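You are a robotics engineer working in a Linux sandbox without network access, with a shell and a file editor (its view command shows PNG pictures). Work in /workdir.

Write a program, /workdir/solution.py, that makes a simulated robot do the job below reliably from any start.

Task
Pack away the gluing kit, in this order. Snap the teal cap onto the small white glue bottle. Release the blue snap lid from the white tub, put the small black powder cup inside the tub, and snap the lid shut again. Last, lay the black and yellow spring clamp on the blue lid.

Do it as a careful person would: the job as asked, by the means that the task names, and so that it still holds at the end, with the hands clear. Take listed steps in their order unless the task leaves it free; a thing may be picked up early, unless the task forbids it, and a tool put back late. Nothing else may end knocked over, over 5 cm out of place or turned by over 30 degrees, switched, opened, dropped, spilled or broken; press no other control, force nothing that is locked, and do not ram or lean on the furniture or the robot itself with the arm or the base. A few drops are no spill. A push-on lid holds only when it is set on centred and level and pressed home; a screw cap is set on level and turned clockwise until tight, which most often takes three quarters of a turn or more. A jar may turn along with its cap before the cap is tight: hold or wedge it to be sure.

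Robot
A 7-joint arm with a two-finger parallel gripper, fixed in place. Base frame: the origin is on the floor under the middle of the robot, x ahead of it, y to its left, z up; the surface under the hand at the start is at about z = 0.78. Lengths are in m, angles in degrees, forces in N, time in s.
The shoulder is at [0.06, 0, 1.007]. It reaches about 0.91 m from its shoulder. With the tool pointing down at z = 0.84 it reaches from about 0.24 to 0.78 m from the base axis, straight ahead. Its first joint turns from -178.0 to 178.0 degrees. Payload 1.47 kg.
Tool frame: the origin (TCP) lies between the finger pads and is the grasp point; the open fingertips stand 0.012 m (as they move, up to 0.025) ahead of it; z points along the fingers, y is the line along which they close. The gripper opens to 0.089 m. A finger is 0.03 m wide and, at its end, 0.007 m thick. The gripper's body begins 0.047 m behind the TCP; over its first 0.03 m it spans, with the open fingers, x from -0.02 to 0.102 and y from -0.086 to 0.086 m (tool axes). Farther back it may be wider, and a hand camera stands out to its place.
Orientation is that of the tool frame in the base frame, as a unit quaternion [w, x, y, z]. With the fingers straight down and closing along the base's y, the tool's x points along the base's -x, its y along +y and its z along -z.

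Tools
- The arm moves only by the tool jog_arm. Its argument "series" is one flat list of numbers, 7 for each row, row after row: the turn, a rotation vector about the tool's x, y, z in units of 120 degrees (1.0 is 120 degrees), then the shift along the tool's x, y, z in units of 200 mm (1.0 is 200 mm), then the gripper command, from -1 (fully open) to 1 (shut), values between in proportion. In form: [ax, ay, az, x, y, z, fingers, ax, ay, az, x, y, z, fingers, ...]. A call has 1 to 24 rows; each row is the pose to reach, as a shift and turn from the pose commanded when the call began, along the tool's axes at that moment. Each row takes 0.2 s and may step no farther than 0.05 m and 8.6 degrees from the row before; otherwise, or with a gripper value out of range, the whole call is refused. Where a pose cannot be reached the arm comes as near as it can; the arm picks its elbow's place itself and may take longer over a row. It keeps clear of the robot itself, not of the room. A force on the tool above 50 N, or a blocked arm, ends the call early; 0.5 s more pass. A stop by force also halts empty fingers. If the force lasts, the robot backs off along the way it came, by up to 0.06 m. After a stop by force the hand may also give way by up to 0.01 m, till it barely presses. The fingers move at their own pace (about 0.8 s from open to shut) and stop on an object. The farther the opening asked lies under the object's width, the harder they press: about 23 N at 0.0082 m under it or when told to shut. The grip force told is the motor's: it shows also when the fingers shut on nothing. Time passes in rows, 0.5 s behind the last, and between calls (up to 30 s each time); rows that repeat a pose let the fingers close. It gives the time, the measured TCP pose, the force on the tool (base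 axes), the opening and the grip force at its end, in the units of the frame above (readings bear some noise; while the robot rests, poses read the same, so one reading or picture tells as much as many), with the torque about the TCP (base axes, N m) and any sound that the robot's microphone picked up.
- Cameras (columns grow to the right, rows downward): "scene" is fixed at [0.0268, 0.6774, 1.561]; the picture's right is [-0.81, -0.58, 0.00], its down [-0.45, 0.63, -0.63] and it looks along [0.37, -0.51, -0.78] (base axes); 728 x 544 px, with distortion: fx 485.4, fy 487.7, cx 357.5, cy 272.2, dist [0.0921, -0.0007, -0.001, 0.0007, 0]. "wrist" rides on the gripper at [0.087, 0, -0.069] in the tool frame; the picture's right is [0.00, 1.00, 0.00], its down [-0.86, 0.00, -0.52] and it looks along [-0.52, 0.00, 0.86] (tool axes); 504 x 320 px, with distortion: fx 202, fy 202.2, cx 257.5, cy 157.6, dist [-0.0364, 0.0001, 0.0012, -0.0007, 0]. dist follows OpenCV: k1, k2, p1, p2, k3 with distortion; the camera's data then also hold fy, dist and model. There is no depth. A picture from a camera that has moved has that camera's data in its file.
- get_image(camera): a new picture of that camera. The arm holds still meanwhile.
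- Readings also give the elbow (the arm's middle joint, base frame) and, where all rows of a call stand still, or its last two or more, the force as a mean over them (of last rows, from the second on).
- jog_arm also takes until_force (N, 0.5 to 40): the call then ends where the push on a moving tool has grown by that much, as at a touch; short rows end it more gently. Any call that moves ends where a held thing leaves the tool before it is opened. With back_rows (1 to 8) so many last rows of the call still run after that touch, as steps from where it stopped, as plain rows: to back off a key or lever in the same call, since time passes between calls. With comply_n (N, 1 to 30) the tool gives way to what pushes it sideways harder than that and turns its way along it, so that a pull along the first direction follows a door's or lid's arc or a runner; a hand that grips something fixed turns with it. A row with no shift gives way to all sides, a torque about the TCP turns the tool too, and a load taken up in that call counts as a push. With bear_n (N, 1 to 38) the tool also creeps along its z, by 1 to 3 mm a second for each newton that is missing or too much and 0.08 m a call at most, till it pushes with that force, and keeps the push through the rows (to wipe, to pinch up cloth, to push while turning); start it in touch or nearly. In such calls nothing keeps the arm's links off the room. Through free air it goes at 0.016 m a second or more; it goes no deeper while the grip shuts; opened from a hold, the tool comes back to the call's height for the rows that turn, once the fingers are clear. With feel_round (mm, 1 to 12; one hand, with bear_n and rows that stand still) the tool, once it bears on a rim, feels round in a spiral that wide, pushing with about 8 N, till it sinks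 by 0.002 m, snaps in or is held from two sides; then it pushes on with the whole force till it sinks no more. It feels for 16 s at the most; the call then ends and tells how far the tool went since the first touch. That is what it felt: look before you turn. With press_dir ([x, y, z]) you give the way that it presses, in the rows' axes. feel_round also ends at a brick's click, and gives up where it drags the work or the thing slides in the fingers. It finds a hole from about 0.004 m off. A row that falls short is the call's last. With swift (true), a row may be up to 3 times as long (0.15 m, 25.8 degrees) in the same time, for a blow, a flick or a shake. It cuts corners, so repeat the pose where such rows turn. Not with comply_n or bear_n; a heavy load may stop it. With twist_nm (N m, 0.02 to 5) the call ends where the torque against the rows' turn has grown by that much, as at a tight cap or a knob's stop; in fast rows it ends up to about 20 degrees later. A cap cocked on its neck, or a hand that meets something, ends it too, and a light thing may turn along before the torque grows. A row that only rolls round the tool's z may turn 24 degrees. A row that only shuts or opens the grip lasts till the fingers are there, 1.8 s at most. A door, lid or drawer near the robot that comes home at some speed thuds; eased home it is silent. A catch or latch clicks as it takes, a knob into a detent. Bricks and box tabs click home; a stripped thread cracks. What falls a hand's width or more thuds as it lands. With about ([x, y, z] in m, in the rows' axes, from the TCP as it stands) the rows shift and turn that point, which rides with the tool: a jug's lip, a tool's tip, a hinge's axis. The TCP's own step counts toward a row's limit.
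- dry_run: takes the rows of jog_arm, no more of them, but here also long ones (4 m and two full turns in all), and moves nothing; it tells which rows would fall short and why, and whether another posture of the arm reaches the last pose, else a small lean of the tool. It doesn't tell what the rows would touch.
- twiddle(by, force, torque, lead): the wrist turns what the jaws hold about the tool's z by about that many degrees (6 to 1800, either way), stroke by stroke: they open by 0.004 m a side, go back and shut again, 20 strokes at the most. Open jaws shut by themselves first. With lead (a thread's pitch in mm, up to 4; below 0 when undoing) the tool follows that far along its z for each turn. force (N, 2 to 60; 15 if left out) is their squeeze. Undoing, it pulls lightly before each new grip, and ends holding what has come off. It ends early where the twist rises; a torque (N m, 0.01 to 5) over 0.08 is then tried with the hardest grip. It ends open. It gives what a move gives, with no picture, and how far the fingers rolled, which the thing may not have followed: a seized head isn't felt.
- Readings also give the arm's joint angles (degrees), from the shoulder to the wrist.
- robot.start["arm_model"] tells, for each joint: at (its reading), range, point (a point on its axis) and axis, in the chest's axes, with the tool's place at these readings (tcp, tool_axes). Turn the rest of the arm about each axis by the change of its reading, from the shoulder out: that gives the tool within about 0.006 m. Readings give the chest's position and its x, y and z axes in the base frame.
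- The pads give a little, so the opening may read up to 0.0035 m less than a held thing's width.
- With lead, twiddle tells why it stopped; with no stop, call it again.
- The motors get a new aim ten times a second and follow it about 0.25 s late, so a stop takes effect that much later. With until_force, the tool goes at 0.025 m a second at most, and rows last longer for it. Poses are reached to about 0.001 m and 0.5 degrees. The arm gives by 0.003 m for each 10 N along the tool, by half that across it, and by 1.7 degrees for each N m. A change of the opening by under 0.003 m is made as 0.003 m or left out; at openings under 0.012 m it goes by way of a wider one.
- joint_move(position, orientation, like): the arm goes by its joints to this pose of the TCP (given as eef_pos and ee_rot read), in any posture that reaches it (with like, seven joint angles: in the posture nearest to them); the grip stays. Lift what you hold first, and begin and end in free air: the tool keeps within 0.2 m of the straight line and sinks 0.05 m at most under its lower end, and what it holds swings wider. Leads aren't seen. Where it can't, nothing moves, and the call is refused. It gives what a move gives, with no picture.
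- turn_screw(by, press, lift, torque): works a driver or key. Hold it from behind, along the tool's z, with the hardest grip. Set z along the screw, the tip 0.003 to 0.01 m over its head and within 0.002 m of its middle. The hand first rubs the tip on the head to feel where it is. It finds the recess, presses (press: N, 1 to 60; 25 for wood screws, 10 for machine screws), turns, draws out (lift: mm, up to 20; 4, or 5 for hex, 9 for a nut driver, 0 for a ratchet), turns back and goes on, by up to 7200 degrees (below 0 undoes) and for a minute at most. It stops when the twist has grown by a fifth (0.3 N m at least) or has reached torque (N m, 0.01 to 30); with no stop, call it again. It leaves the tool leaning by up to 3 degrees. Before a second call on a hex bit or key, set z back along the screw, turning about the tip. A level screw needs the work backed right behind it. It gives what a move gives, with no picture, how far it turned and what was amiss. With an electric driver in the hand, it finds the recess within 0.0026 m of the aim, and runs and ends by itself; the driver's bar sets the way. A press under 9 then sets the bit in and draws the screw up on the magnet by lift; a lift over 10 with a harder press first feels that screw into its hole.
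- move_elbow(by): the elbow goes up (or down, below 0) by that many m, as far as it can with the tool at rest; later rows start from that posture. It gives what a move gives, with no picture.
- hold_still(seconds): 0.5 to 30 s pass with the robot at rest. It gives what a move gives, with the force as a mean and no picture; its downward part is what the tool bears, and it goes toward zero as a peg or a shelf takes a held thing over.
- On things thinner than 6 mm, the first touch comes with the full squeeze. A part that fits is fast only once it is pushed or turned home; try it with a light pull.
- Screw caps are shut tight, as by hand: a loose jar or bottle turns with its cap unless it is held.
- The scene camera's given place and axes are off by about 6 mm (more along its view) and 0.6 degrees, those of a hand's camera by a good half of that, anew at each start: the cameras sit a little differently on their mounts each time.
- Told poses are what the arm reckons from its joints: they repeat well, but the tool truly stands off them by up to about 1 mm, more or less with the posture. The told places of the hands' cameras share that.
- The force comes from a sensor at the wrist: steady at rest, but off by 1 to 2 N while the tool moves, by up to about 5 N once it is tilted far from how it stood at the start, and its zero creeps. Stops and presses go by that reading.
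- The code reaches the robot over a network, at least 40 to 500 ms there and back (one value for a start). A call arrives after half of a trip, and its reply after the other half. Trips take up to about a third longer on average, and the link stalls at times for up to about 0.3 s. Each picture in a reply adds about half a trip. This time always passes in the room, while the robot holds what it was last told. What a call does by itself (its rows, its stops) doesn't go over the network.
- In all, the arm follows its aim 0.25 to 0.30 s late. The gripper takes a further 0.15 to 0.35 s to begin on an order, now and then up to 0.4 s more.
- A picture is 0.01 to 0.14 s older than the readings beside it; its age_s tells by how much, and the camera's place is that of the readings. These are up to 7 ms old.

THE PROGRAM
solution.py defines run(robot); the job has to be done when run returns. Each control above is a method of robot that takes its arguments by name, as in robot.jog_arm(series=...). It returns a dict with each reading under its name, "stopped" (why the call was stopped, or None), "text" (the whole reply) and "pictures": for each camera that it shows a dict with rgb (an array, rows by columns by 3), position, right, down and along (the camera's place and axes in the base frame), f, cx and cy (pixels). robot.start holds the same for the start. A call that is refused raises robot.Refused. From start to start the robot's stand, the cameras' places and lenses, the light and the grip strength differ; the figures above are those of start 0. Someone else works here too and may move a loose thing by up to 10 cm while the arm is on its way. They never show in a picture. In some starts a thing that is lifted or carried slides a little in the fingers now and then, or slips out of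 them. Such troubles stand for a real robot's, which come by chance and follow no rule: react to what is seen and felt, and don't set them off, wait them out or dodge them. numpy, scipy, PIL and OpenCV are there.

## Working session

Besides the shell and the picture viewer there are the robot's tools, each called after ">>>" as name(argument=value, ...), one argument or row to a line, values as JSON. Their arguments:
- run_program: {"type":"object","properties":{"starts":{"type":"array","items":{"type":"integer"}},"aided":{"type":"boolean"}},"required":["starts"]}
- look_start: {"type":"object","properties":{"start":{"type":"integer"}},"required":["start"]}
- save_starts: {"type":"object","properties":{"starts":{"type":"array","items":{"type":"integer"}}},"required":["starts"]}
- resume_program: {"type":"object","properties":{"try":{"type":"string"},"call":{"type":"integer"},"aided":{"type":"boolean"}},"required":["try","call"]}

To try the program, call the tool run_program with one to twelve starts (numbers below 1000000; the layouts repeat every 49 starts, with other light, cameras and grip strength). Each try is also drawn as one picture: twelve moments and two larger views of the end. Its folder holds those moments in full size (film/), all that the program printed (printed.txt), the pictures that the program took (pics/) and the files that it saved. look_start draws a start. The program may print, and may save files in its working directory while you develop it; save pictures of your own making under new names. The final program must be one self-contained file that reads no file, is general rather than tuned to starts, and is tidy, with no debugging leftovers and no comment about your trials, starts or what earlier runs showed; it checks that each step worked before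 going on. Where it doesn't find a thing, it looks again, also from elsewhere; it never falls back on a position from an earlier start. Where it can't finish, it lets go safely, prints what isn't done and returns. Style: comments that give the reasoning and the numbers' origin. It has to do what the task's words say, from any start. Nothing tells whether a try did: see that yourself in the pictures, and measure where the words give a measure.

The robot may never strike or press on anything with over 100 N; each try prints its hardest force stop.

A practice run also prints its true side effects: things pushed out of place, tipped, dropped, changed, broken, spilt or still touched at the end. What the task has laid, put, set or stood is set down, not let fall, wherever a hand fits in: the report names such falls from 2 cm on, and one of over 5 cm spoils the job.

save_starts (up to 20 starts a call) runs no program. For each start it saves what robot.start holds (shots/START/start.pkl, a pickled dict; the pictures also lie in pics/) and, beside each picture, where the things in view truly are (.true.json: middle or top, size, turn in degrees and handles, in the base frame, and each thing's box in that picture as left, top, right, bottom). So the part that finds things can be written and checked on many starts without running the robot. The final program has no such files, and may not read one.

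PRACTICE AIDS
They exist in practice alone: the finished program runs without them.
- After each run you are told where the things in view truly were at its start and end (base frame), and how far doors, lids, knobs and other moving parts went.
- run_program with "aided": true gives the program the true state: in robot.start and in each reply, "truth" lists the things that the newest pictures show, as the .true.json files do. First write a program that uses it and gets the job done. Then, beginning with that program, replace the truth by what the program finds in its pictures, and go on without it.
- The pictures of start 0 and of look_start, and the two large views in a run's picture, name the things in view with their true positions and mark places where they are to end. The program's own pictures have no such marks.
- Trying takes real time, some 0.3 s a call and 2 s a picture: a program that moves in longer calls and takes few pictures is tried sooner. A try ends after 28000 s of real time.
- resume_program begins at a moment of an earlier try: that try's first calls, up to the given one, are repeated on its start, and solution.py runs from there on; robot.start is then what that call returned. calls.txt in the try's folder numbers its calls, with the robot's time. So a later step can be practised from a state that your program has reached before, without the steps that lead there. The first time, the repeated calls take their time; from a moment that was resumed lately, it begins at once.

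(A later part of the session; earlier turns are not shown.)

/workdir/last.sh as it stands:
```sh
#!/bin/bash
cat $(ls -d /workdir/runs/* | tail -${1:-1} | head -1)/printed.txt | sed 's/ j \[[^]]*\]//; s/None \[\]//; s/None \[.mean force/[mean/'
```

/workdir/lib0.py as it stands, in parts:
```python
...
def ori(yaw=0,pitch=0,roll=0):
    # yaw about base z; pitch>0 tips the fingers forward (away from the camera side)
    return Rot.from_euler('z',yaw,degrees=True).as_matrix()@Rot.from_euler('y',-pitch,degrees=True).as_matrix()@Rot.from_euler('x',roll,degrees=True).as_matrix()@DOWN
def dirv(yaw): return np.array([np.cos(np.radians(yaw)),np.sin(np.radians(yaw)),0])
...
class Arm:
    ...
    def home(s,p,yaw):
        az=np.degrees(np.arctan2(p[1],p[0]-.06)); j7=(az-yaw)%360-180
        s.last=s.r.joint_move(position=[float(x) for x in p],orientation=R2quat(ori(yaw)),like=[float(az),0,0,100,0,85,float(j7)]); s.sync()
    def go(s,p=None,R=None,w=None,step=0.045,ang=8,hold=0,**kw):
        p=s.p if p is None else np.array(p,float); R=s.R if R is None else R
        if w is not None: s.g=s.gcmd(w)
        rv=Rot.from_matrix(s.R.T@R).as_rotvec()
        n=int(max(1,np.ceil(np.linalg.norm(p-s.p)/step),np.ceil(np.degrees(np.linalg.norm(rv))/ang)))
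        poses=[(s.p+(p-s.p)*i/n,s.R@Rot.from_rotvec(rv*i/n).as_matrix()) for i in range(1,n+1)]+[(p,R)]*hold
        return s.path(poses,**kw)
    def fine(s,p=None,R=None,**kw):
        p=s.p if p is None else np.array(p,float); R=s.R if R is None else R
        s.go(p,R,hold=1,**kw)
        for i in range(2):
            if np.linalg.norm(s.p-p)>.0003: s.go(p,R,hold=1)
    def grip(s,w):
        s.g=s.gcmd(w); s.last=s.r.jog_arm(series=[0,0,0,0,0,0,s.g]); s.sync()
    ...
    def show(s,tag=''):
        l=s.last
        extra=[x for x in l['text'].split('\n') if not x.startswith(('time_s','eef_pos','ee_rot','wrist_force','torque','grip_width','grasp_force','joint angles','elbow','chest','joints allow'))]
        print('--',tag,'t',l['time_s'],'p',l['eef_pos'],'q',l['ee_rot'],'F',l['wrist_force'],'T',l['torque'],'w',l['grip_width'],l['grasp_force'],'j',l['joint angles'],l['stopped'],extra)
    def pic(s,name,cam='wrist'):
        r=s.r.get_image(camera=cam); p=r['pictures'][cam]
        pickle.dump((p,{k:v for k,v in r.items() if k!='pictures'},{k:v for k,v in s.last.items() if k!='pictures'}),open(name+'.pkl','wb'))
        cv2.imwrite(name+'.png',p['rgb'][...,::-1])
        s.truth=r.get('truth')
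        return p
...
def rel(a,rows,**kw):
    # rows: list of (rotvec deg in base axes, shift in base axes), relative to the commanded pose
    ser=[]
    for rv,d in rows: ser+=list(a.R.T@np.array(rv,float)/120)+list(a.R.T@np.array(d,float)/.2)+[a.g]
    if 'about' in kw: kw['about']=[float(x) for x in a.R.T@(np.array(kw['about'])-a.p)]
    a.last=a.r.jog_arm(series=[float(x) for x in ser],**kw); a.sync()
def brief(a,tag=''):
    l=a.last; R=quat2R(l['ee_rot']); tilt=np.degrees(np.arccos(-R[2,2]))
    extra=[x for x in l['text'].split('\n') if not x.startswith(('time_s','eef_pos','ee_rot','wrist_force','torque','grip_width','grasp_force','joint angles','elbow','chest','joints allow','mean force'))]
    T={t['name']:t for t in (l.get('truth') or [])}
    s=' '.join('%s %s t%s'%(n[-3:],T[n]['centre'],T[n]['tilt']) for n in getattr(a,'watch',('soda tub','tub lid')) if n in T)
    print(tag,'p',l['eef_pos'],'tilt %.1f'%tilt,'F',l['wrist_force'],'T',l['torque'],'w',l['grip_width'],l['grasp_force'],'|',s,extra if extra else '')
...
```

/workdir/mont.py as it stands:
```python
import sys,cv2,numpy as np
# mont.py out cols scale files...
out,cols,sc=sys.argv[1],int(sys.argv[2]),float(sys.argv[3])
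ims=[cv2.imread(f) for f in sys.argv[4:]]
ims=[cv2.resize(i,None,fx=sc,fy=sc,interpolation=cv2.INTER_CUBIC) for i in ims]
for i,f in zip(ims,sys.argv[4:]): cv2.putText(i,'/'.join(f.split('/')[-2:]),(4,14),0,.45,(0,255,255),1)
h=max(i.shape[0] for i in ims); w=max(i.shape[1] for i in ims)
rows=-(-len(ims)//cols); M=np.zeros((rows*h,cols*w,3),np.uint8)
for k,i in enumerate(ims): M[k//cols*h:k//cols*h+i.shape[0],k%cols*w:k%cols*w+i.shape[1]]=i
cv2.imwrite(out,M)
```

View /workdir/pics/a.png

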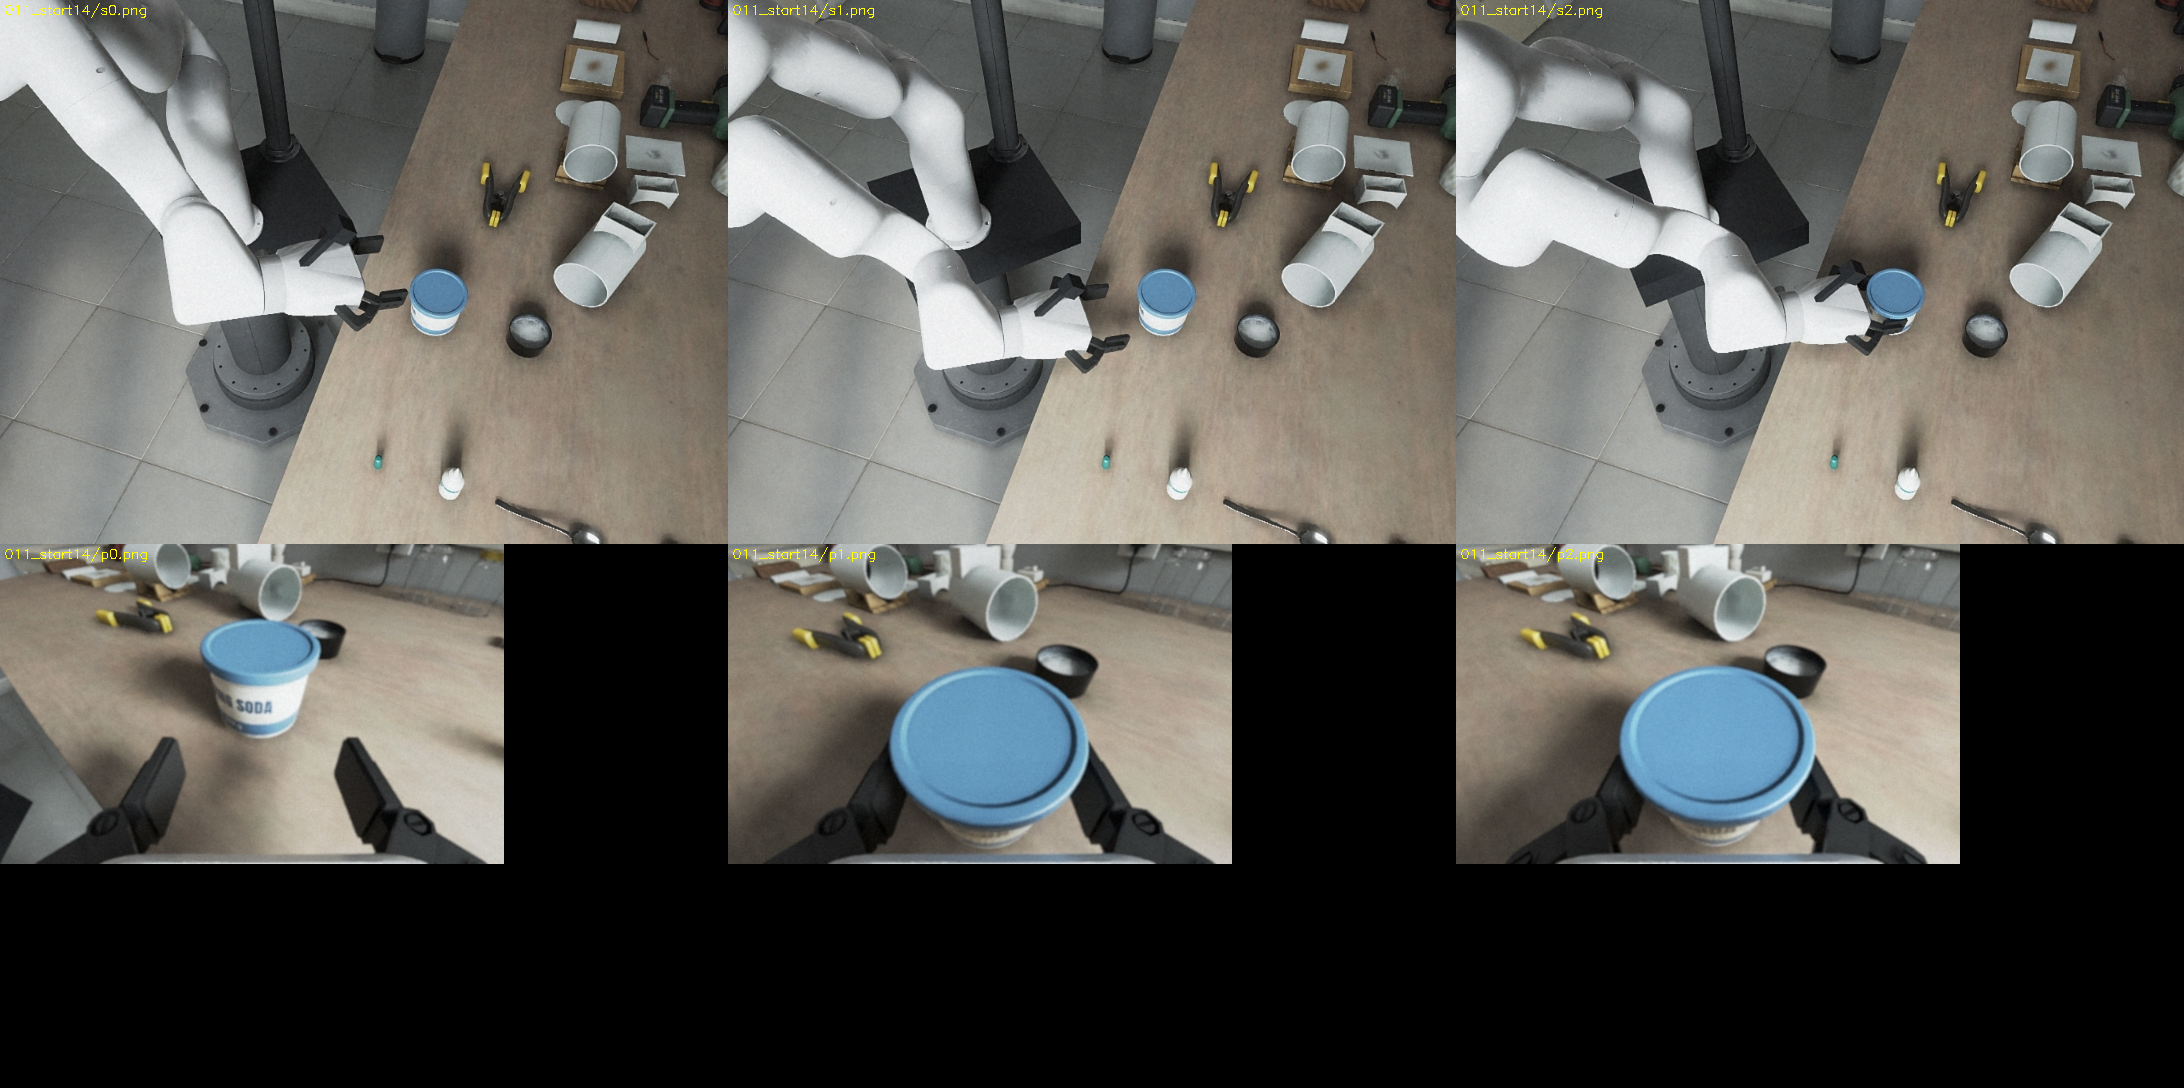

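```bash
cd /workdir; cat lib0.py > solution.py; cat >> solution.py <<'E'
def run(robot):
    a=Arm(robot); a.g=1
    tub=np.array([.439,.228,0]); y=-100; d=-dirv(y); ax=np.cross(Z,d)
    pd=lambda: [float(x) for x in a.R.T@-Z]
    rel(a,[(O,O)]*6,bear_n=6,press_dir=pd()); brief(a,'bear')
    for i in range(14):
        P=a.p+a.R@np.array([.012,0,.011])
        rel(a,[(ax*k*.5,O) for k in (1,2,3,4)],about=P,bear_n=6,press_dir=pd()); brief(a,'pitch')
        a.pic('r%02d'%i)
        if a.last['stopped']: break
    a.pic('s','scene')
E
```

```text
(no output)
```

>>> resume_program(
  try="011_start14",
  call=16,
  aided=true,
)

```text
start 14: the program ran to its end; ended at 44 s after 30 calls; force stops 0; side effects: soda tub is still touched; soda tub/cap is still touched; picture: runs/012_start14/film.png
truly, at the start (base frame, m): instant glue bottle middle [0.679, 0.099, 0.823], turned -45.0 degrees; soda tub middle [0.438, 0.226, 0.815], turned -45.0 degrees; small powder cup middle [0.544, 0.333, 0.796], turned -45.0 degrees; spring clamp middle [0.285, 0.495, 0.792], turned -45.0 degrees; tub lid middle [0.438, 0.226, 0.848], turned -45.0 degrees; glue cap middle [0.608, 0.029, 0.794], turned -45.0 degrees
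truly, at the end (base frame, m): instant glue bottle middle [0.679, 0.099, 0.823], turned -45.0 degrees; soda tub middle [0.44, 0.23, 0.815], turned -44.0 degrees; small powder cup middle [0.544, 0.333, 0.796], turned -45.0 degrees; spring clamp middle [0.285, 0.495, 0.792], turned -45.0 degrees; tub lid middle [0.44, 0.232, 0.853], turned -53.0 degrees; glue cap middle [0.608, 0.029, 0.794], turned -45.0 degrees; pipe lamp body middle [0.494, 0.508, 0.836], turned -69.0 degrees; teaspoon middle [0.774, 0.188, 0.787], turned 37.0 degrees
bear p [0.4365, 0.2135, 0.825] tilt 78.4 F [-0.1, -1.0, 6.1] T [-0.18, -0.03, 0.06] w 0.0779 27.9 | tub [0.439, 0.228, 0.815] t0 lid [0.439, 0.228, 0.848] t0 
pitch p [0.4363, 0.2134, 0.8254] tilt 76.9 F [0.8, 0.4, 4.7] T [0.05, 0.01, 0.06] w 0.0779 26.9 | tub [0.439, 0.228, 0.815] t0 lid [0.439, 0.228, 0.848] t0 
pitch p [0.4366, 0.2132, 0.8255] tilt 75.1 F [0.3, 0.1, 7.2] T [0.19, -0.08, 0.05] w 0.0779 27.9 | tub [0.439, 0.229, 0.815] t0 lid [0.439, 0.229, 0.848] t0 
pitch p [0.4364, 0.2127, 0.8258] tilt 72.9 F [0.2, 0.1, 6.9] T [0.07, -0.19, 0.06] w 0.0779 27.7 | tub [0.439, 0.229, 0.815] t0 lid [0.438, 0.225, 0.852] t5 ['heard: pop']
pitch p [0.4367, 0.2123, 0.826] tilt 70.9 F [-0.3, -0.2, 6.8] T [0.12, -0.15, 0.06] w 0.0779 28.0 | tub [0.439, 0.228, 0.815] t0 lid [0.439, 0.225, 0.852] t4 
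pitch p [0.4367, 0.2121, 0.8265] tilt 68.7 F [-0.6, -1.8, 8.7] T [0.13, -0.09, 0.09] w 0.0779 27.3 | tub [0.439, 0.229, 0.815] t0 lid [0.439, 0.225, 0.853] t3 
pitch p [0.4365, 0.2114, 0.8269] tilt 66.8 F [-0.4, -0.8, 6.3] T [0.14, -0.09, 0.07] w 0.0779 27.5 | tub [0.439, 0.229, 0.815] t0 lid [0.438, 0.226, 0.853] t2 
pitch p [0.4365, 0.2112, 0.8274] tilt 64.6 F [0.1, -0.8, 6.1] T [0.09, -0.07, 0.05] w 0.0779 27.1 | tub [0.439, 0.229, 0.815] t0 lid [0.439, 0.227, 0.853] t1 
pitch p [0.4364, 0.2113, 0.8276] tilt 62.8 F [-1.3, -1.1, 7.3] T [0.12, -0.08, 0.09] w 0.0779 27.7 | tub [0.439, 0.229, 0.815] t0 lid [0.439, 0.227, 0.854] t0 
pitch p [0.4364, 0.2109, 0.8281] tilt 60.8 F [-0.1, -1.0, 5.6] T [0.12, -0.05, 0.06] w 0.0779 27.5 | tub [0.439, 0.229, 0.815] t0 lid [0.439, 0.228, 0.854] t0 
pitch p [0.4365, 0.2105, 0.8283] tilt 58.8 F [-1.1, -1.4, 7.3] T [0.14, -0.09, 0.06] w 0.0779 27.2 | tub [0.439, 0.229, 0.815] t0 lid [0.439, 0.229, 0.854] t0 
pitch p [0.4367, 0.2104, 0.829] tilt 56.8 F [0.0, -1.1, 5.3] T [0.06, -0.05, 0.09] w 0.0779 27.0 | tub [0.44, 0.229, 0.815] t0 lid [0.439, 0.23, 0.852] t6 
pitch p [0.4369, 0.2102, 0.8292] tilt 54.7 F [-0.5, 0.3, 7.2] T [0.14, -0.09, 0.13] w 0.0779 27.1 | tub [0.44, 0.23, 0.815] t0 lid [0.44, 0.231, 0.852] t7 
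pitch p [0.4374, 0.2103, 0.8297] tilt 52.8 F [-1.0, -1.2, 8.3] T [0.12, 0.07, 0.15] w 0.0779 27.4 | tub [0.44, 0.23, 0.815] t0 lid [0.44, 0.232, 0.853] t7 
pitch p [0.4371, 0.2101, 0.8301] tilt 50.7 F [-1.9, -1.3, 8.6] T [0.11, -0.17, 0.05] w 0.0779 27.5 | tub [0.44, 0.23, 0.815] t0 lid [0.44, 0.232, 0.853] t7
```

```bash
cd /workdir; d=$(ls -d runs/* | tail -1); python3 mont.py pics/a.png 4 .9 $d/r*.png
```

```text
(no output)
```

View /workdir/pics/a.png

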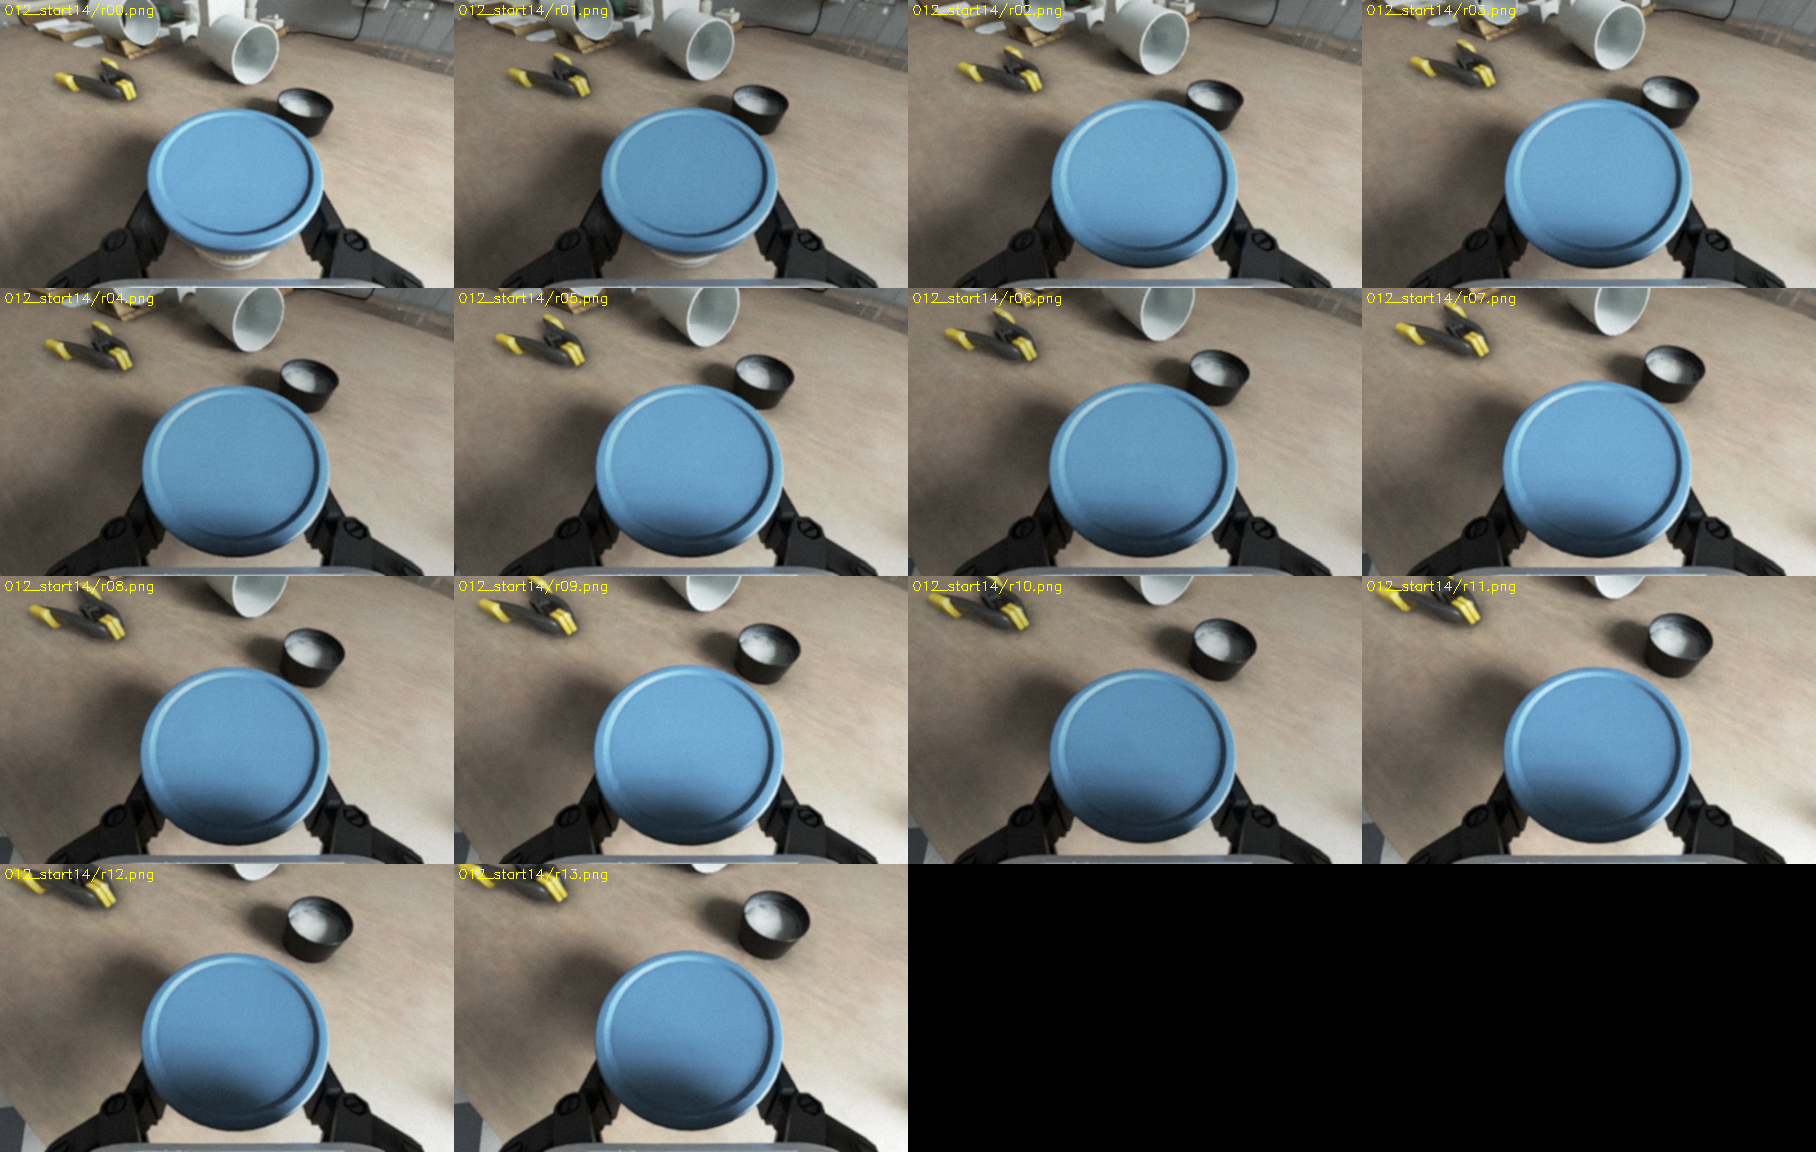

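```bash
cd /workdir; cat lib0.py > solution.py; cat >> solution.py <<'E'
def run(robot):
    a=Arm(robot); a.watch=('glue cap','instant glue bottle')
    cap=np.array([.6081,.0283,0]); bot=np.array([.6788,.099,0]); y=-45
    a.home([.5,.05,1.05],y)
    a.go(cap+Z*.87,w=.04); a.fine(cap+Z*.85,ori(y)); a.pic('c0'); a.fine(cap+Z*.818,ori(y),step=.01); a.pic('c1'); brief(a)
    a.grip(0); a.pic('c2'); brief(a,'grip')
    a.go(cap+Z*.915,step=.02); a.pic('c3'); brief(a,'up')
    a.fine(bot+Z*.912+dirv(y)*.002,ori(y)); a.pic('c4'); brief(a,'over')
    a.go(a.p-Z*.035,step=.003,until_force=3); a.pic('c5'); brief(a,'touch')
    for f in (5,10,15,20,25,30):
        rel(a,[(O,O)]*5,bear_n=f); brief(a,'bear')
        if 'heard' in a.last['text']: break
    a.pic('c6')
    a.go(a.p+Z*.001); brief(a)
    a.grip(.04); a.pic('c7'); brief(a)
    a.go(a.p+Z*.03); a.pic('c8'); brief(a); print(a.truth)
E
```

```text
(no output)
```

>>> run_program(
  starts=[14],
  aided=true,
)

```text
start 14: the program ran to its end; ended at 32 s after 29 calls; force stops 0; side effects: none; picture: runs/013_start14/film.png
truly, at the start (base frame, m): instant glue bottle middle [0.679, 0.099, 0.823], turned -45.0 degrees; soda tub middle [0.438, 0.226, 0.815], turned -45.0 degrees; small powder cup middle [0.544, 0.333, 0.796], turned -45.0 degrees; spring clamp middle [0.285, 0.495, 0.792], turned -45.0 degrees; tub lid middle [0.438, 0.226, 0.848], turned -45.0 degrees; glue cap middle [0.608, 0.029, 0.794], turned -45.0 degrees
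truly, at the end (base frame, m): instant glue bottle middle [0.682, 0.099, 0.823], turned -45.0 degrees; spring clamp middle [0.285, 0.495, 0.792], turned -45.0 degrees; glue cap middle [0.682, 0.099, 0.86], turned -45.0 degrees; teaspoon middle [0.774, 0.188, 0.787], turned 37.0 degrees; paper sheet middle [0.958, 0.039, 0.78], its own corners [[0.778, 0.067, 0.78], [0.992, -0.139, 0.78], [1.138, 0.012, 0.78], [0.924, 0.218, 0.78]], 100% lying open; eraser middle [0.884, 0.304, 0.786], turned 25.0 degrees; steel ruler middle [1.082, 0.121, 0.78], turned -46.0 degrees; kitchen scale tare button middle [1.078, 0.222, 0.799], slid to -0.0 (shut 0.0, open 0.002)
truly, parts that move: kitchen scale tare button slides from 0 (shut) to 2 (open) mm: -0 at the start, -0 to -0 on the way, -0 at the end
le [0.681, 0.099, 0.823] t1 
bear p [0.6821, 0.099, 0.8838] tilt 0.5 F [-2.6, -0.7, 14.2] T [-0.04, 0.14, -0.01] w 0.0137 28.3 | cap [0.682, 0.099, 0.86] t0 tle [0.682, 0.099, 0.823] t2 ['heard: snap']
 p [0.6822, 0.099, 0.8837] tilt 0.5 F [-2.6, -0.7, 14.1] T [-0.03, 0.1, -0.01] w 0.0137 27.9 | cap [0.682, 0.099, 0.86] t0 tle [0.682, 0.099, 0.823] t1 
 p [0.682, 0.099, 0.8835] tilt 0.5 F [-0.1, -0.2, 0.2] T [0.02, -0.01, 0.0] w 0.0397 0.1 | cap [0.682, 0.099, 0.86] t0 tle [0.682, 0.099, 0.823] t0 
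 p [0.6801, 0.0986, 0.9029] tilt 0.2 F [0.0, -0.1, -0.2] T [0.02, -0.02, -0.01] w 0.0397 0.1 | cap [0.682, 0.099, 0.86] t0 tle [0.682, 0.099, 0.823] t0 
[{'name': 'instant glue bottle', 'centre': [0.682, 0.099, 0.823], 'size': [0.028, 0.028, 0.086], 'yaw': -45.0, 'tilt': 0, 'foot_top_z': [0.78, 0.866]}, {'name': 'soda tub', 'centre': [0.438, 0.226, 0.815], 'size': [0.084, 0.084, 0.069], 'yaw': -45.0, 'tilt': 0, 'foot_top_z': [0.78, 0.849]}, {'name': 'small powder cup', 'centre': [0.544, 0.333, 0.796], 'size': [0.064, 0.064, 0.033], 'yaw': -45.0, 'tilt': 0, 'foot_top_z': [0.78, 0.813]}, {'name': 'spring clamp', 'centre': [0.285, 0.495, 0.792], 'size': [0.152, 0.043, 0.023], 'yaw': -45.0, 'tilt': 2, 'foot_top_z': [0.779, 0.806], 'handles': [[0.244, 0.506, 0.791]]}, {'name': 'tub lid', 'centre': [0.438, 0.226, 0.848], 'size': [0.092, 0.092, 0.01], 'yaw': -45.0, 'tilt': 0, 'foot_top_z': [0.843, 0.853]}, {'name': 'glue cap', 'centre': [0.682, 0.099, 0.86], 'size': [0.014, 0.014, 0.028], 'yaw': -45.0, 'tilt': 0, 'foot_top_z': [0.846, 0.874]}, {'name': 'teaspoon', 'centre': [0.774, 0.188, 0.787], 'size': [0.14, 0.029, 0.014], 'yaw': 37.0, 'tilt': 0, 'foot_top_z': [0.78, 0.794], 'handles': [[0.759, 0.176, 0.787]]}, {'name': 'paper sheet', 'centre': [0.958, 0.039, 0.78], 'corners': [[1.138, 0.012, 0.78], [0.924, 0.218, 0.78], [0.778, 0.067, 0.78], [0.992, -0.139, 0.78]], 'top_z': 0.78, 'own_corners': [[0.778, 0.067, 0.78], [0.992, -0.139, 0.78], [1.138, 0.012, 0.78], [0.924, 0.218, 0.78]], 'lies_open': 1.0}, {'name': 'eraser', 'centre': [0.884, 0.304, 0.786], 'size': [0.062, 0.022, 0.012], 'yaw': 25.0, 'tilt': 0, 'foot_top_z': [0.78, 0.792]}, {'name': 'steel ruler', 'centre': [1.082, 0.121, 0.78], 'size': [0.425, 0.03, 0.001], 'yaw': -46.0, 'tilt': 0, 'foot_top_z': [0.78, 0.781]},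 {'name': 'kitchen scale tare button', 'centre': [1.078, 0.222, 0.799], 'handles': [[1.078, 0.222, 0.801]], 'moves': 'slides', 'axis': [0.0, 0.0, -1.0], 'now': -0.0, 'shut_open': [0.0, 0.002]}]
```

```bash
cd /workdir; ./last.sh; d=$(ls -d runs/* | tail -1); python3 mont.py pics/a.png 3 1.3 $d/c?.png
```

```text
 p [0.6081, 0.0285, 0.8177] tilt 0.1 F [-0.1, -0.2, -0.1] T [0.03, -0.01, -0.01] w 0.0397 0.0 | cap [0.608, 0.029, 0.794] t0 tle [0.679, 0.099, 0.823] t0 
grip p [0.608, 0.0285, 0.8177] tilt 0.5 F [0.1, -0.1, 0.0] T [0.02, 0.01, -0.01] w 0.0137 28.3 | cap [0.608, 0.029, 0.794] t0 tle [0.679, 0.099, 0.823] t0 
up p [0.6078, 0.0282, 0.9142] tilt 0.2 F [0.0, -0.3, -0.1] T [0.04, -0.01, -0.01] w 0.0137 28.2 | cap [0.608, 0.028, 0.89] t0 tle [0.679, 0.099, 0.823] t0 
over p [0.6804, 0.0988, 0.9125] tilt 0.1 F [-0.1, -0.3, 0.0] T [0.04, 0.0, -0.01] w 0.0137 27.6 | cap [0.68, 0.099, 0.889] t0 tle [0.679, 0.099, 0.823] t0 
touch p [0.6801, 0.0984, 0.8848] tilt 0.1 F [-0.2, -0.5, 0.8] T [0.06, -0.01, -0.01] w 0.0137 28.3 | cap [0.68, 0.098, 0.861] t1 tle [0.68, 0.098, 0.823] t0 ["stopped in row 11: the force on the tool changed by as much as was asked; the commanded pose now lies on the row's line, as far along as the tool got"]
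bear p [0.6808, 0.0986, 0.885] tilt 0.2 F [-1.1, -0.5, 5.5] T [-0.01, 0.0, -0.01] w 0.0137 27.3 | cap [0.681, 0.099, 0.861] t0 tle [0.68, 0.098, 0.823] t0 
bear p [0.682, 0.0986, 0.8847] tilt 0.4 F [-1.8, -0.2, 10.4] T [-0.02, 0.08, -0.02] w 0.0137 28.0 | cap [0.682, 0.099, 0.861] t0 tle [0.681, 0.099, 0.823] t1 
bear p [0.6821, 0.099, 0.8838] tilt 0.5 F [-2.6, -0.7, 14.2] T [-0.04, 0.14, -0.01] w 0.0137 28.3 | cap [0.682, 0.099, 0.86] t0 tle [0.682, 0.099, 0.823] t2 ['heard: snap']
 p [0.6822, 0.099, 0.8837] tilt 0.5 F [-2.6, -0.7, 14.1] T [-0.03, 0.1, -0.01] w 0.0137 27.9 | cap [0.682, 0.099, 0.86] t0 tle [0.682, 0.099, 0.823] t1 
 p [0.682, 0.099, 0.8835] tilt 0.5 F [-0.1, -0.2, 0.2] T [0.02, -0.01, 0.0] w 0.0397 0.1 | cap [0.682, 0.099, 0.86] t0 tle [0.682, 0.099, 0.823] t0 
 p [0.6801, 0.0986, 0.9029] tilt 0.2 F [0.0, -0.1, -0.2] T [0.02, -0.02, -0.01] w 0.0397 0.1 | cap [0.682, 0.099, 0.86] t0 tle [0.682, 0.099, 0.823] t0 
[{'name': 'instant glue bottle', 'centre': [0.682, 0.099, 0.823], 'size': [0.028, 0.028, 0.086], 'yaw': -45.0, 'tilt': 0, 'foot_top_z': [0.78, 0.866]}, {'name': 'soda tub', 'centre': [0.438, 0.226, 0.815], 'size': [0.084, 0.084, 0.069], 'yaw': -45.0, 'tilt': 0, 'foot_top_z': [0.78, 0.849]}, {'name': 'small powder cup', 'centre': [0.544, 0.333, 0.796], 'size': [0.064, 0.064, 0.033], 'yaw': -45.0, 'tilt': 0, 'foot_top_z': [0.78, 0.813]}, {'name': 'spring clamp', 'centre': [0.285, 0.495, 0.792], 'size': [0.152, 0.043, 0.023], 'yaw': -45.0, 'tilt': 2, 'foot_top_z': [0.779, 0.806], 'handles': [[0.244, 0.506, 0.791]]}, {'name': 'tub lid', 'centre': [0.438, 0.226, 0.848], 'size': [0.092, 0.092, 0.01], 'yaw': -45.0, 'tilt': 0, 'foot_top_z': [0.843, 0.853]}, {'name': 'glue cap', 'centre': [0.682, 0.099, 0.86], 'size': [0.014, 0.014, 0.028], 'yaw': -45.0,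 'tilt': 0, 'foot_top_z': [0.846, 0.874]}, {'name': 'teaspoon', 'centre': [0.774, 0.188, 0.787], 'size': [0.14, 0.029, 0.014], 'yaw': 37.0, 'tilt': 0, 'foot_top_z': [0.78, 0.794], 'handles': [[0.759, 0.176, 0.787]]}, {'name': 'paper sheet', 'centre': [0.958, 0.039, 0.78], 'corners': [[1.138, 0.012, 0.78], [0.924, 0.218, 0.78], [0.778, 0.067, 0.78], [0.992, -0.139, 0.78]], 'top_z': 0.78, 'own_corners': [[0.778, 0.067, 0.78], [0.992, -0.139, 0.78], [1.138, 0.012, 0.78], [0.924, 0.218, 0.78]], 'lies_open': 1.0}, {'name': 'eraser', 'centre': [0.884, 0.304, 0.786], 'size': [0.062, 0.022, 0.012], 'yaw': 25.0, 'tilt': 0, 'foot_top_z': [0.78, 0.792]}, {'name': 'steel ruler', 'centre': [1.082, 0.121, 0.78], 'size': [0.425, 0.03, 0.001], 'yaw': -46.0, 'tilt': 0, 'foot_top_z': [0.78, 0.781]}, {'name': 'kitchen scale tare button', 'centre': [1.078, 0.222, 0.799], 'handles': [[1.078, 0.222, 0.801]], 'moves': 'slides', 'axis': [0.0, 0.0, -1.0], 'now': -0.0, 'shut_open': [0.0, 0.002]}]
```

View /workdir/pics/a.png

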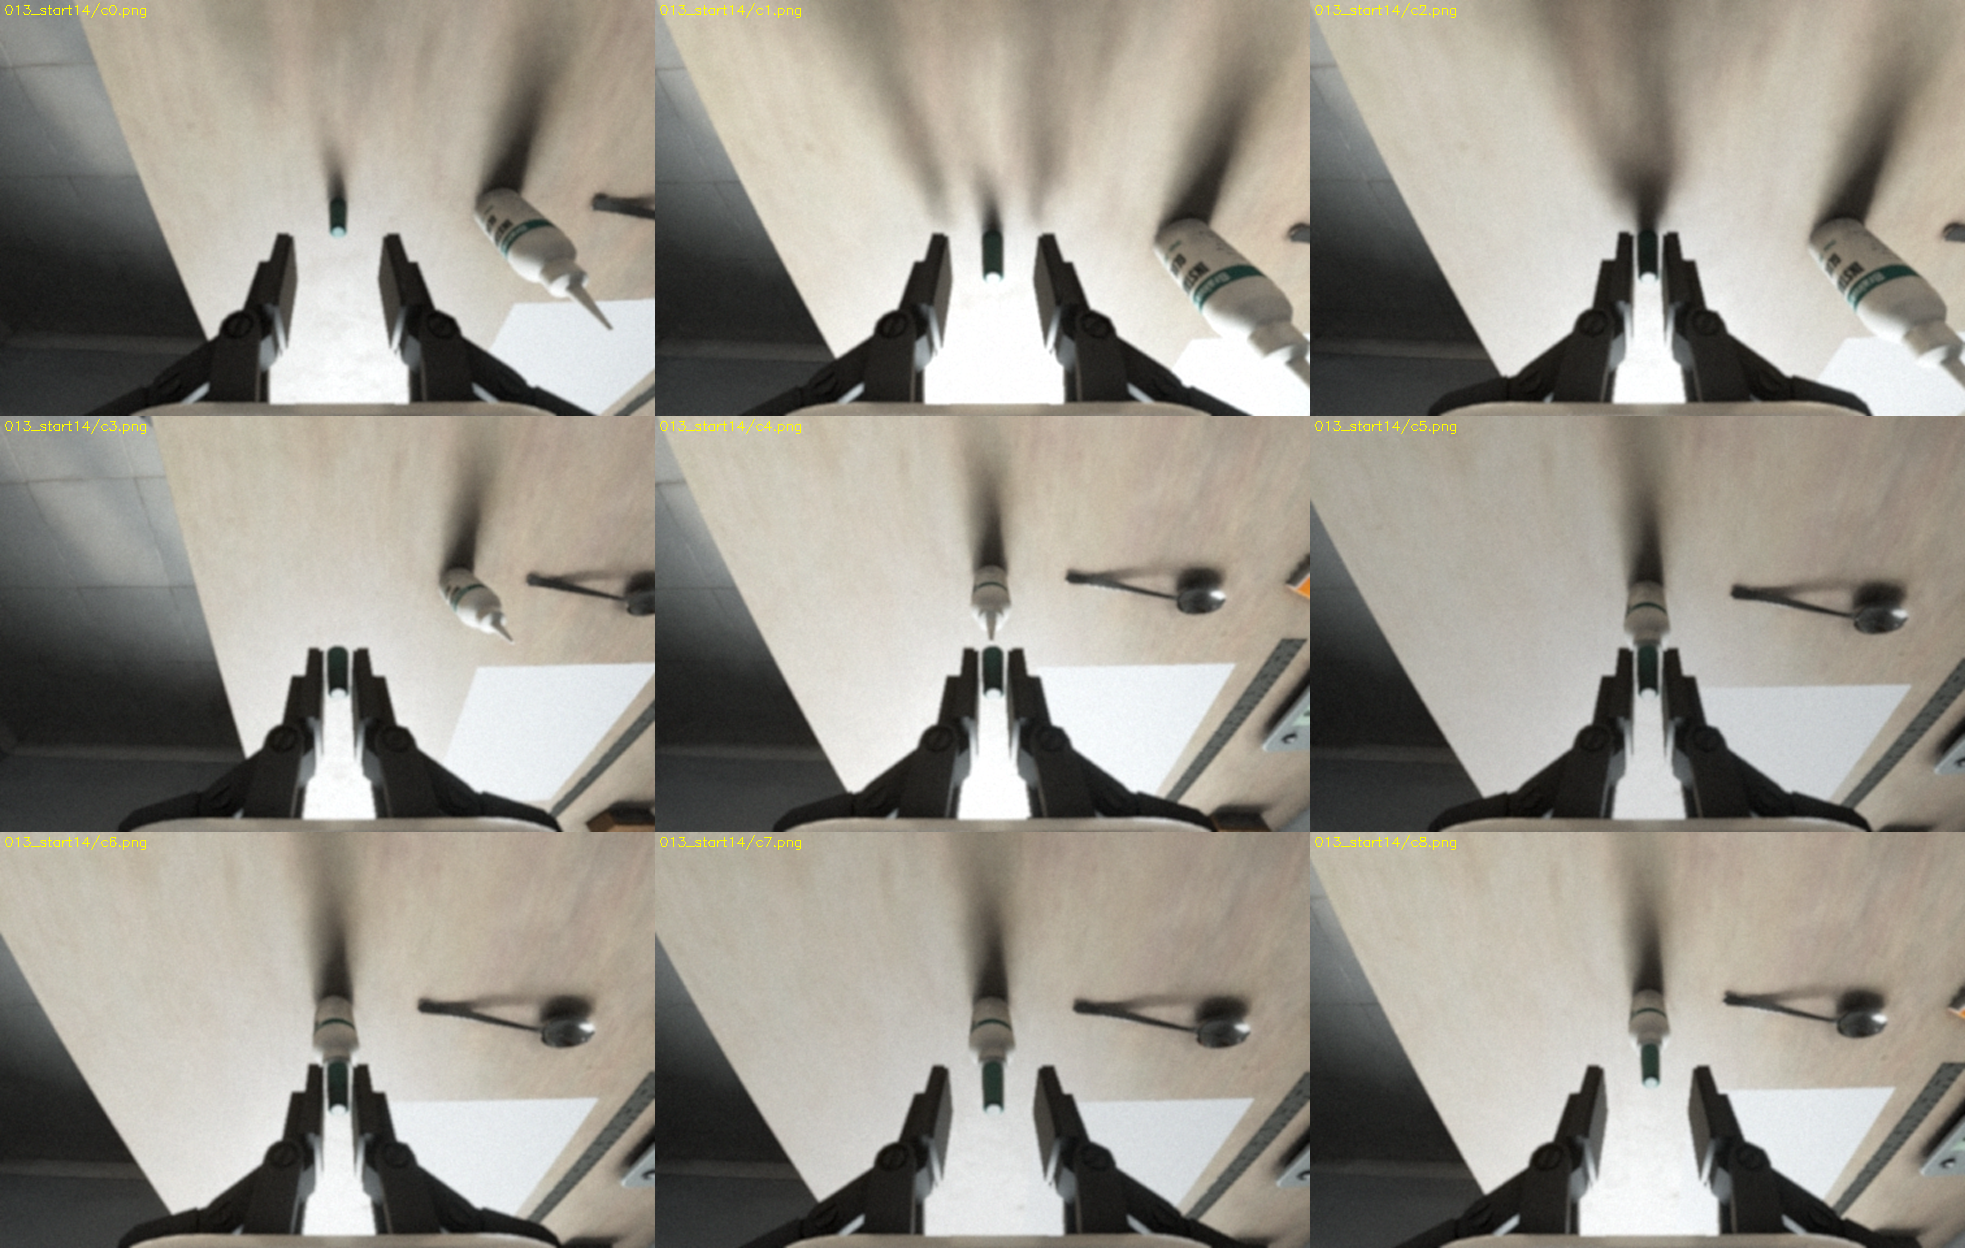

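```bash
cd /workdir; sed -n 14,26p runs/012_start14/calls.txt; cat lib0.py > solution.py; cat >> solution.py <<'E'
def tr(a,n):
    for t in a.last['truth']:
        if t['name']==n: return np.array(t['centre'])
def run(robot):
    a=Arm(robot); a.g=1; a.watch=('soda tub','tub lid','small powder cup','spring clamp')
    y=-100; d=-dirv(y)
    brief(a); a.grip(.089); brief(a,'open'); a.go(a.p-d*.03+Z*.0,step=.01); brief(a); a.go(a.p-d*.05+Z*.01); a.pic('a0'); brief(a)
    a.go(a.p+Z*.1); y=-45; u=dirv(y)
    lid=tr(a,'tub lid')*[1,1,0]
    a.go(lid+Z*.95,ori(y)); a.show()
    a.fine(lid+u*.031+Z*.88,ori(y)); a.pic('a1'); a.go(lid+u*.031+Z*.856,step=.004,until_force=3); brief(a,'down')
    a.grip(0); brief(a,'grip'); a.go(a.p+Z*.025,step=.01); a.pic('a2'); brief(a,'lift')
    spot=lid+[.11,-.06,0]
    a.go(spot+u*.031+Z*.88); a.go(spot+u*.031+Z*.805); a.go(a.p-Z*.02,step=.003,until_force=2); brief(a,'set')
    a.grip(.089); a.go(a.p+Z*.09); a.pic('a3'); brief(a)
    cup=tr(a,'small powder cup')*[1,1,0]; tub=tr(a,'soda tub')*[1,1,0]
    a.go(cup+Z*.89,w=.025); a.fine(cup+Z*.825,ori(y)); brief(a,'in'); a.pic('a4')
    a.grip(.06); brief(a,'spread'); a.go(a.p+Z*.075,step=.02); a.pic('a5'); brief(a,'up')
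    a.fine(tub+Z*.9,ori(y)); a.pic('a6'); a.go(a.p-Z*.08,step=.004,until_force=3); brief(a,'cup down'); a.pic('a7')
    a.grip(.025); brief(a); a.go(a.p+Z*.08,step=.02); a.pic('a8'); brief(a)
    a.grip(.089); lid=tr(a,'tub lid')*[1,1,0]; tub=tr(a,'soda tub')*[1,1,0]
    a.go(lid+u*.031+Z*.9); a.fine(lid+u*.031+Z*.81,ori(y)); a.go(a.p-Z*.015,step=.003,until_force=2); brief(a,'table')
    a.go(a.p+Z*.002); a.grip(0); brief(a,'grip'); a.go(a.p+Z*.085,step=.02); a.pic('a9'); brief(a)
    off=(a.p-tr(a,'tub lid'))*[1,1,0]
    a.fine(tub+off+Z*.875,ori(y)); a.pic('b0'); a.go(a.p-Z*.03,step=.003,until_force=2); brief(a,'lid down'); a.pic('b1')
    a.grip(.089); a.go(a.p+Z*.04); a.pic('b2'); brief(a); a.grip(0)
    a.fine(tub+Z*.89,ori(y)); a.go(a.p-Z*.02,step=.003,until_force=2); brief(a,'touch')
    for f in (5,10,15,20,25,30,35):
        rel(a,[(O,O)]*5,bear_n=f); brief(a,'bear')
        if 'heard' in a.last['text']: break
    a.go(a.p+Z*.05); brief(a); a.pic('b3')
E
```

```text
14 18.6 s get_image
15 20.5 s jog_arm
16 21.5 s hold_still
17 23.3 s jog_arm
18 24.7 s jog_arm
19 24.7 s get_image
20 26.1 s jog_arm
21 26.2 s get_image
22 27.7 s jog_arm
23 27.8 s get_image
24 29.2 s jog_arm
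25 29.2 s get_image
26 30.6 s jog_arm
```

>>> resume_program(
  try="012_start14",
  call=22,
  aided=true,
)

```text
start 14: the program ran to its end; ended at 100 s after 65 calls; force stops 0; side effects: none; picture: runs/014_start14/film.png
truly, at the start (base frame, m): instant glue bottle middle [0.679, 0.099, 0.823], turned -45.0 degrees; soda tub middle [0.438, 0.226, 0.815], turned -45.0 degrees; small powder cup middle [0.544, 0.333, 0.796], turned -45.0 degrees; spring clamp middle [0.285, 0.495, 0.792], turned -45.0 degrees; tub lid middle [0.438, 0.226, 0.848], turned -45.0 degrees; glue cap middle [0.608, 0.029, 0.794], turned -45.0 degrees
truly, at the end (base frame, m): instant glue bottle middle [0.679, 0.099, 0.823], turned -45.0 degrees; soda tub middle [0.44, 0.23, 0.815], turned -49.0 degrees; small powder cup middle [0.547, 0.327, 0.796], turned -47.0 degrees; spring clamp middle [0.285, 0.495, 0.792], turned -45.0 degrees; tub lid middle [0.44, 0.23, 0.848], turned -53.0 degrees; glue cap middle [0.608, 0.029, 0.794], turned -45.0 degrees; pipe lamp body middle [0.494, 0.508, 0.836], turned -69.0 degrees; teaspoon middle [0.774, 0.188, 0.787], turned 37.0 degrees
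.547, 0.327, 0.796] t0 amp [0.285, 0.495, 0.792] t2 
grip p [0.5705, 0.1458, 0.7976] tilt 0.4 F [0.2, 0.1, 1.9] T [-0.02, -0.06, 0.0] w 0.0844 27.8 | tub [0.441, 0.23, 0.815] t0 lid [0.548, 0.168, 0.785] t0 cup [0.547, 0.327, 0.796] t0 amp [0.285, 0.495, 0.792] t2 
 p [0.5696, 0.1452, 0.8818] tilt 0.5 F [0.0, 0.2, -0.1] T [-0.02, -0.01, -0.02] w 0.0844 27.6 | tub [0.441, 0.23, 0.815] t0 lid [0.547, 0.168, 0.869] t0 cup [0.547, 0.327, 0.796] t0 amp [0.285, 0.495, 0.792] t2 
lid down p [0.4631, 0.2075, 0.8621] tilt 0.1 F [-0.5, -0.1, 0.5] T [0.01, -0.08, -0.01] w 0.0844 27.2 | tub [0.441, 0.23, 0.815] t0 lid [0.441, 0.23, 0.85] t0 cup [0.547, 0.327, 0.796] t0 amp [0.285, 0.495, 0.792] t2 ["stopped in row 7: the force on the tool changed by as much as was asked; the commanded pose now lies on the row's line, as far along as the tool got"]
 p [0.4636, 0.2074, 0.9024] tilt 0.3 F [-0.3, 0.3, 0.4] T [-0.03, -0.07, -0.02] w 0.0888 0.0 | tub [0.441, 0.23, 0.815] t0 lid [0.441, 0.23, 0.849] t0 cup [0.547, 0.327, 0.796] t0 amp [0.285, 0.495, 0.792] t2 
touch p [0.442, 0.2297, 0.8784] tilt 0.3 F [-0.4, 0.0, 0.5] T [-0.01, -0.07, -0.02] w 0.0 21.5 | tub [0.441, 0.23, 0.815] t0 lid [0.441, 0.23, 0.849] t0 cup [0.547, 0.327, 0.796] t0 amp [0.285, 0.495, 0.792] t2 ["stopped in row 6: the force on the tool changed by as much as was asked; the commanded pose now lies on the row's line, as far along as the tool got"]
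bear p [0.4419, 0.2302, 0.8782] tilt 0.1 F [-0.4, 0.4, 3.9] T [-0.01, -0.09, -0.02] w 0.0 22.2 | tub [0.441, 0.23, 0.815] t0 lid [0.441, 0.231, 0.849] t0 cup [0.547, 0.327, 0.796] t0 amp [0.285, 0.495, 0.792] t2 
bear p [0.4421, 0.2303, 0.8779] tilt 0.2 F [-1.1, -1.5, 9.2] T [-0.06, -0.03, -0.01] w 0.0 22.0 | tub [0.441, 0.23, 0.815] t0 lid [0.441, 0.231, 0.849] t0 cup [0.547, 0.327, 0.796] t0 amp [0.285, 0.495, 0.792] t2 
bear p [0.4424, 0.2305, 0.8777] tilt 0.2 F [-2.8, -2.7, 14.9] T [-0.08, 0.01, -0.01] w 0.0 21.7 | tub [0.441, 0.231, 0.815] t0 lid [0.441, 0.231, 0.849] t0 cup [0.547, 0.327, 0.796] t0 amp [0.285, 0.495, 0.792] t2 
bear p [0.4425, 0.2307, 0.8766] tilt 0.3 F [-4.7, -2.9, 20.3] T [-0.1, 0.03, -0.02] w 0.0 22.1 | tub [0.442, 0.231, 0.815] t0 lid [0.442, 0.231, 0.848] t0 cup [0.547, 0.327, 0.796] t0 amp [0.285, 0.495, 0.792] t2 ['heard: snap']
 p [0.4413, 0.2301, 0.9164] tilt 0.2 F [-0.1, 0.2, -0.1] T [-0.01, -0.02, -0.02] w 0.0 22.4 | tub [0.44, 0.23, 0.815] t0 lid [0.44, 0.23, 0.848] t0 cup [0.547, 0.327, 0.796] t0 amp [0.285, 0.495, 0.792] t2
```

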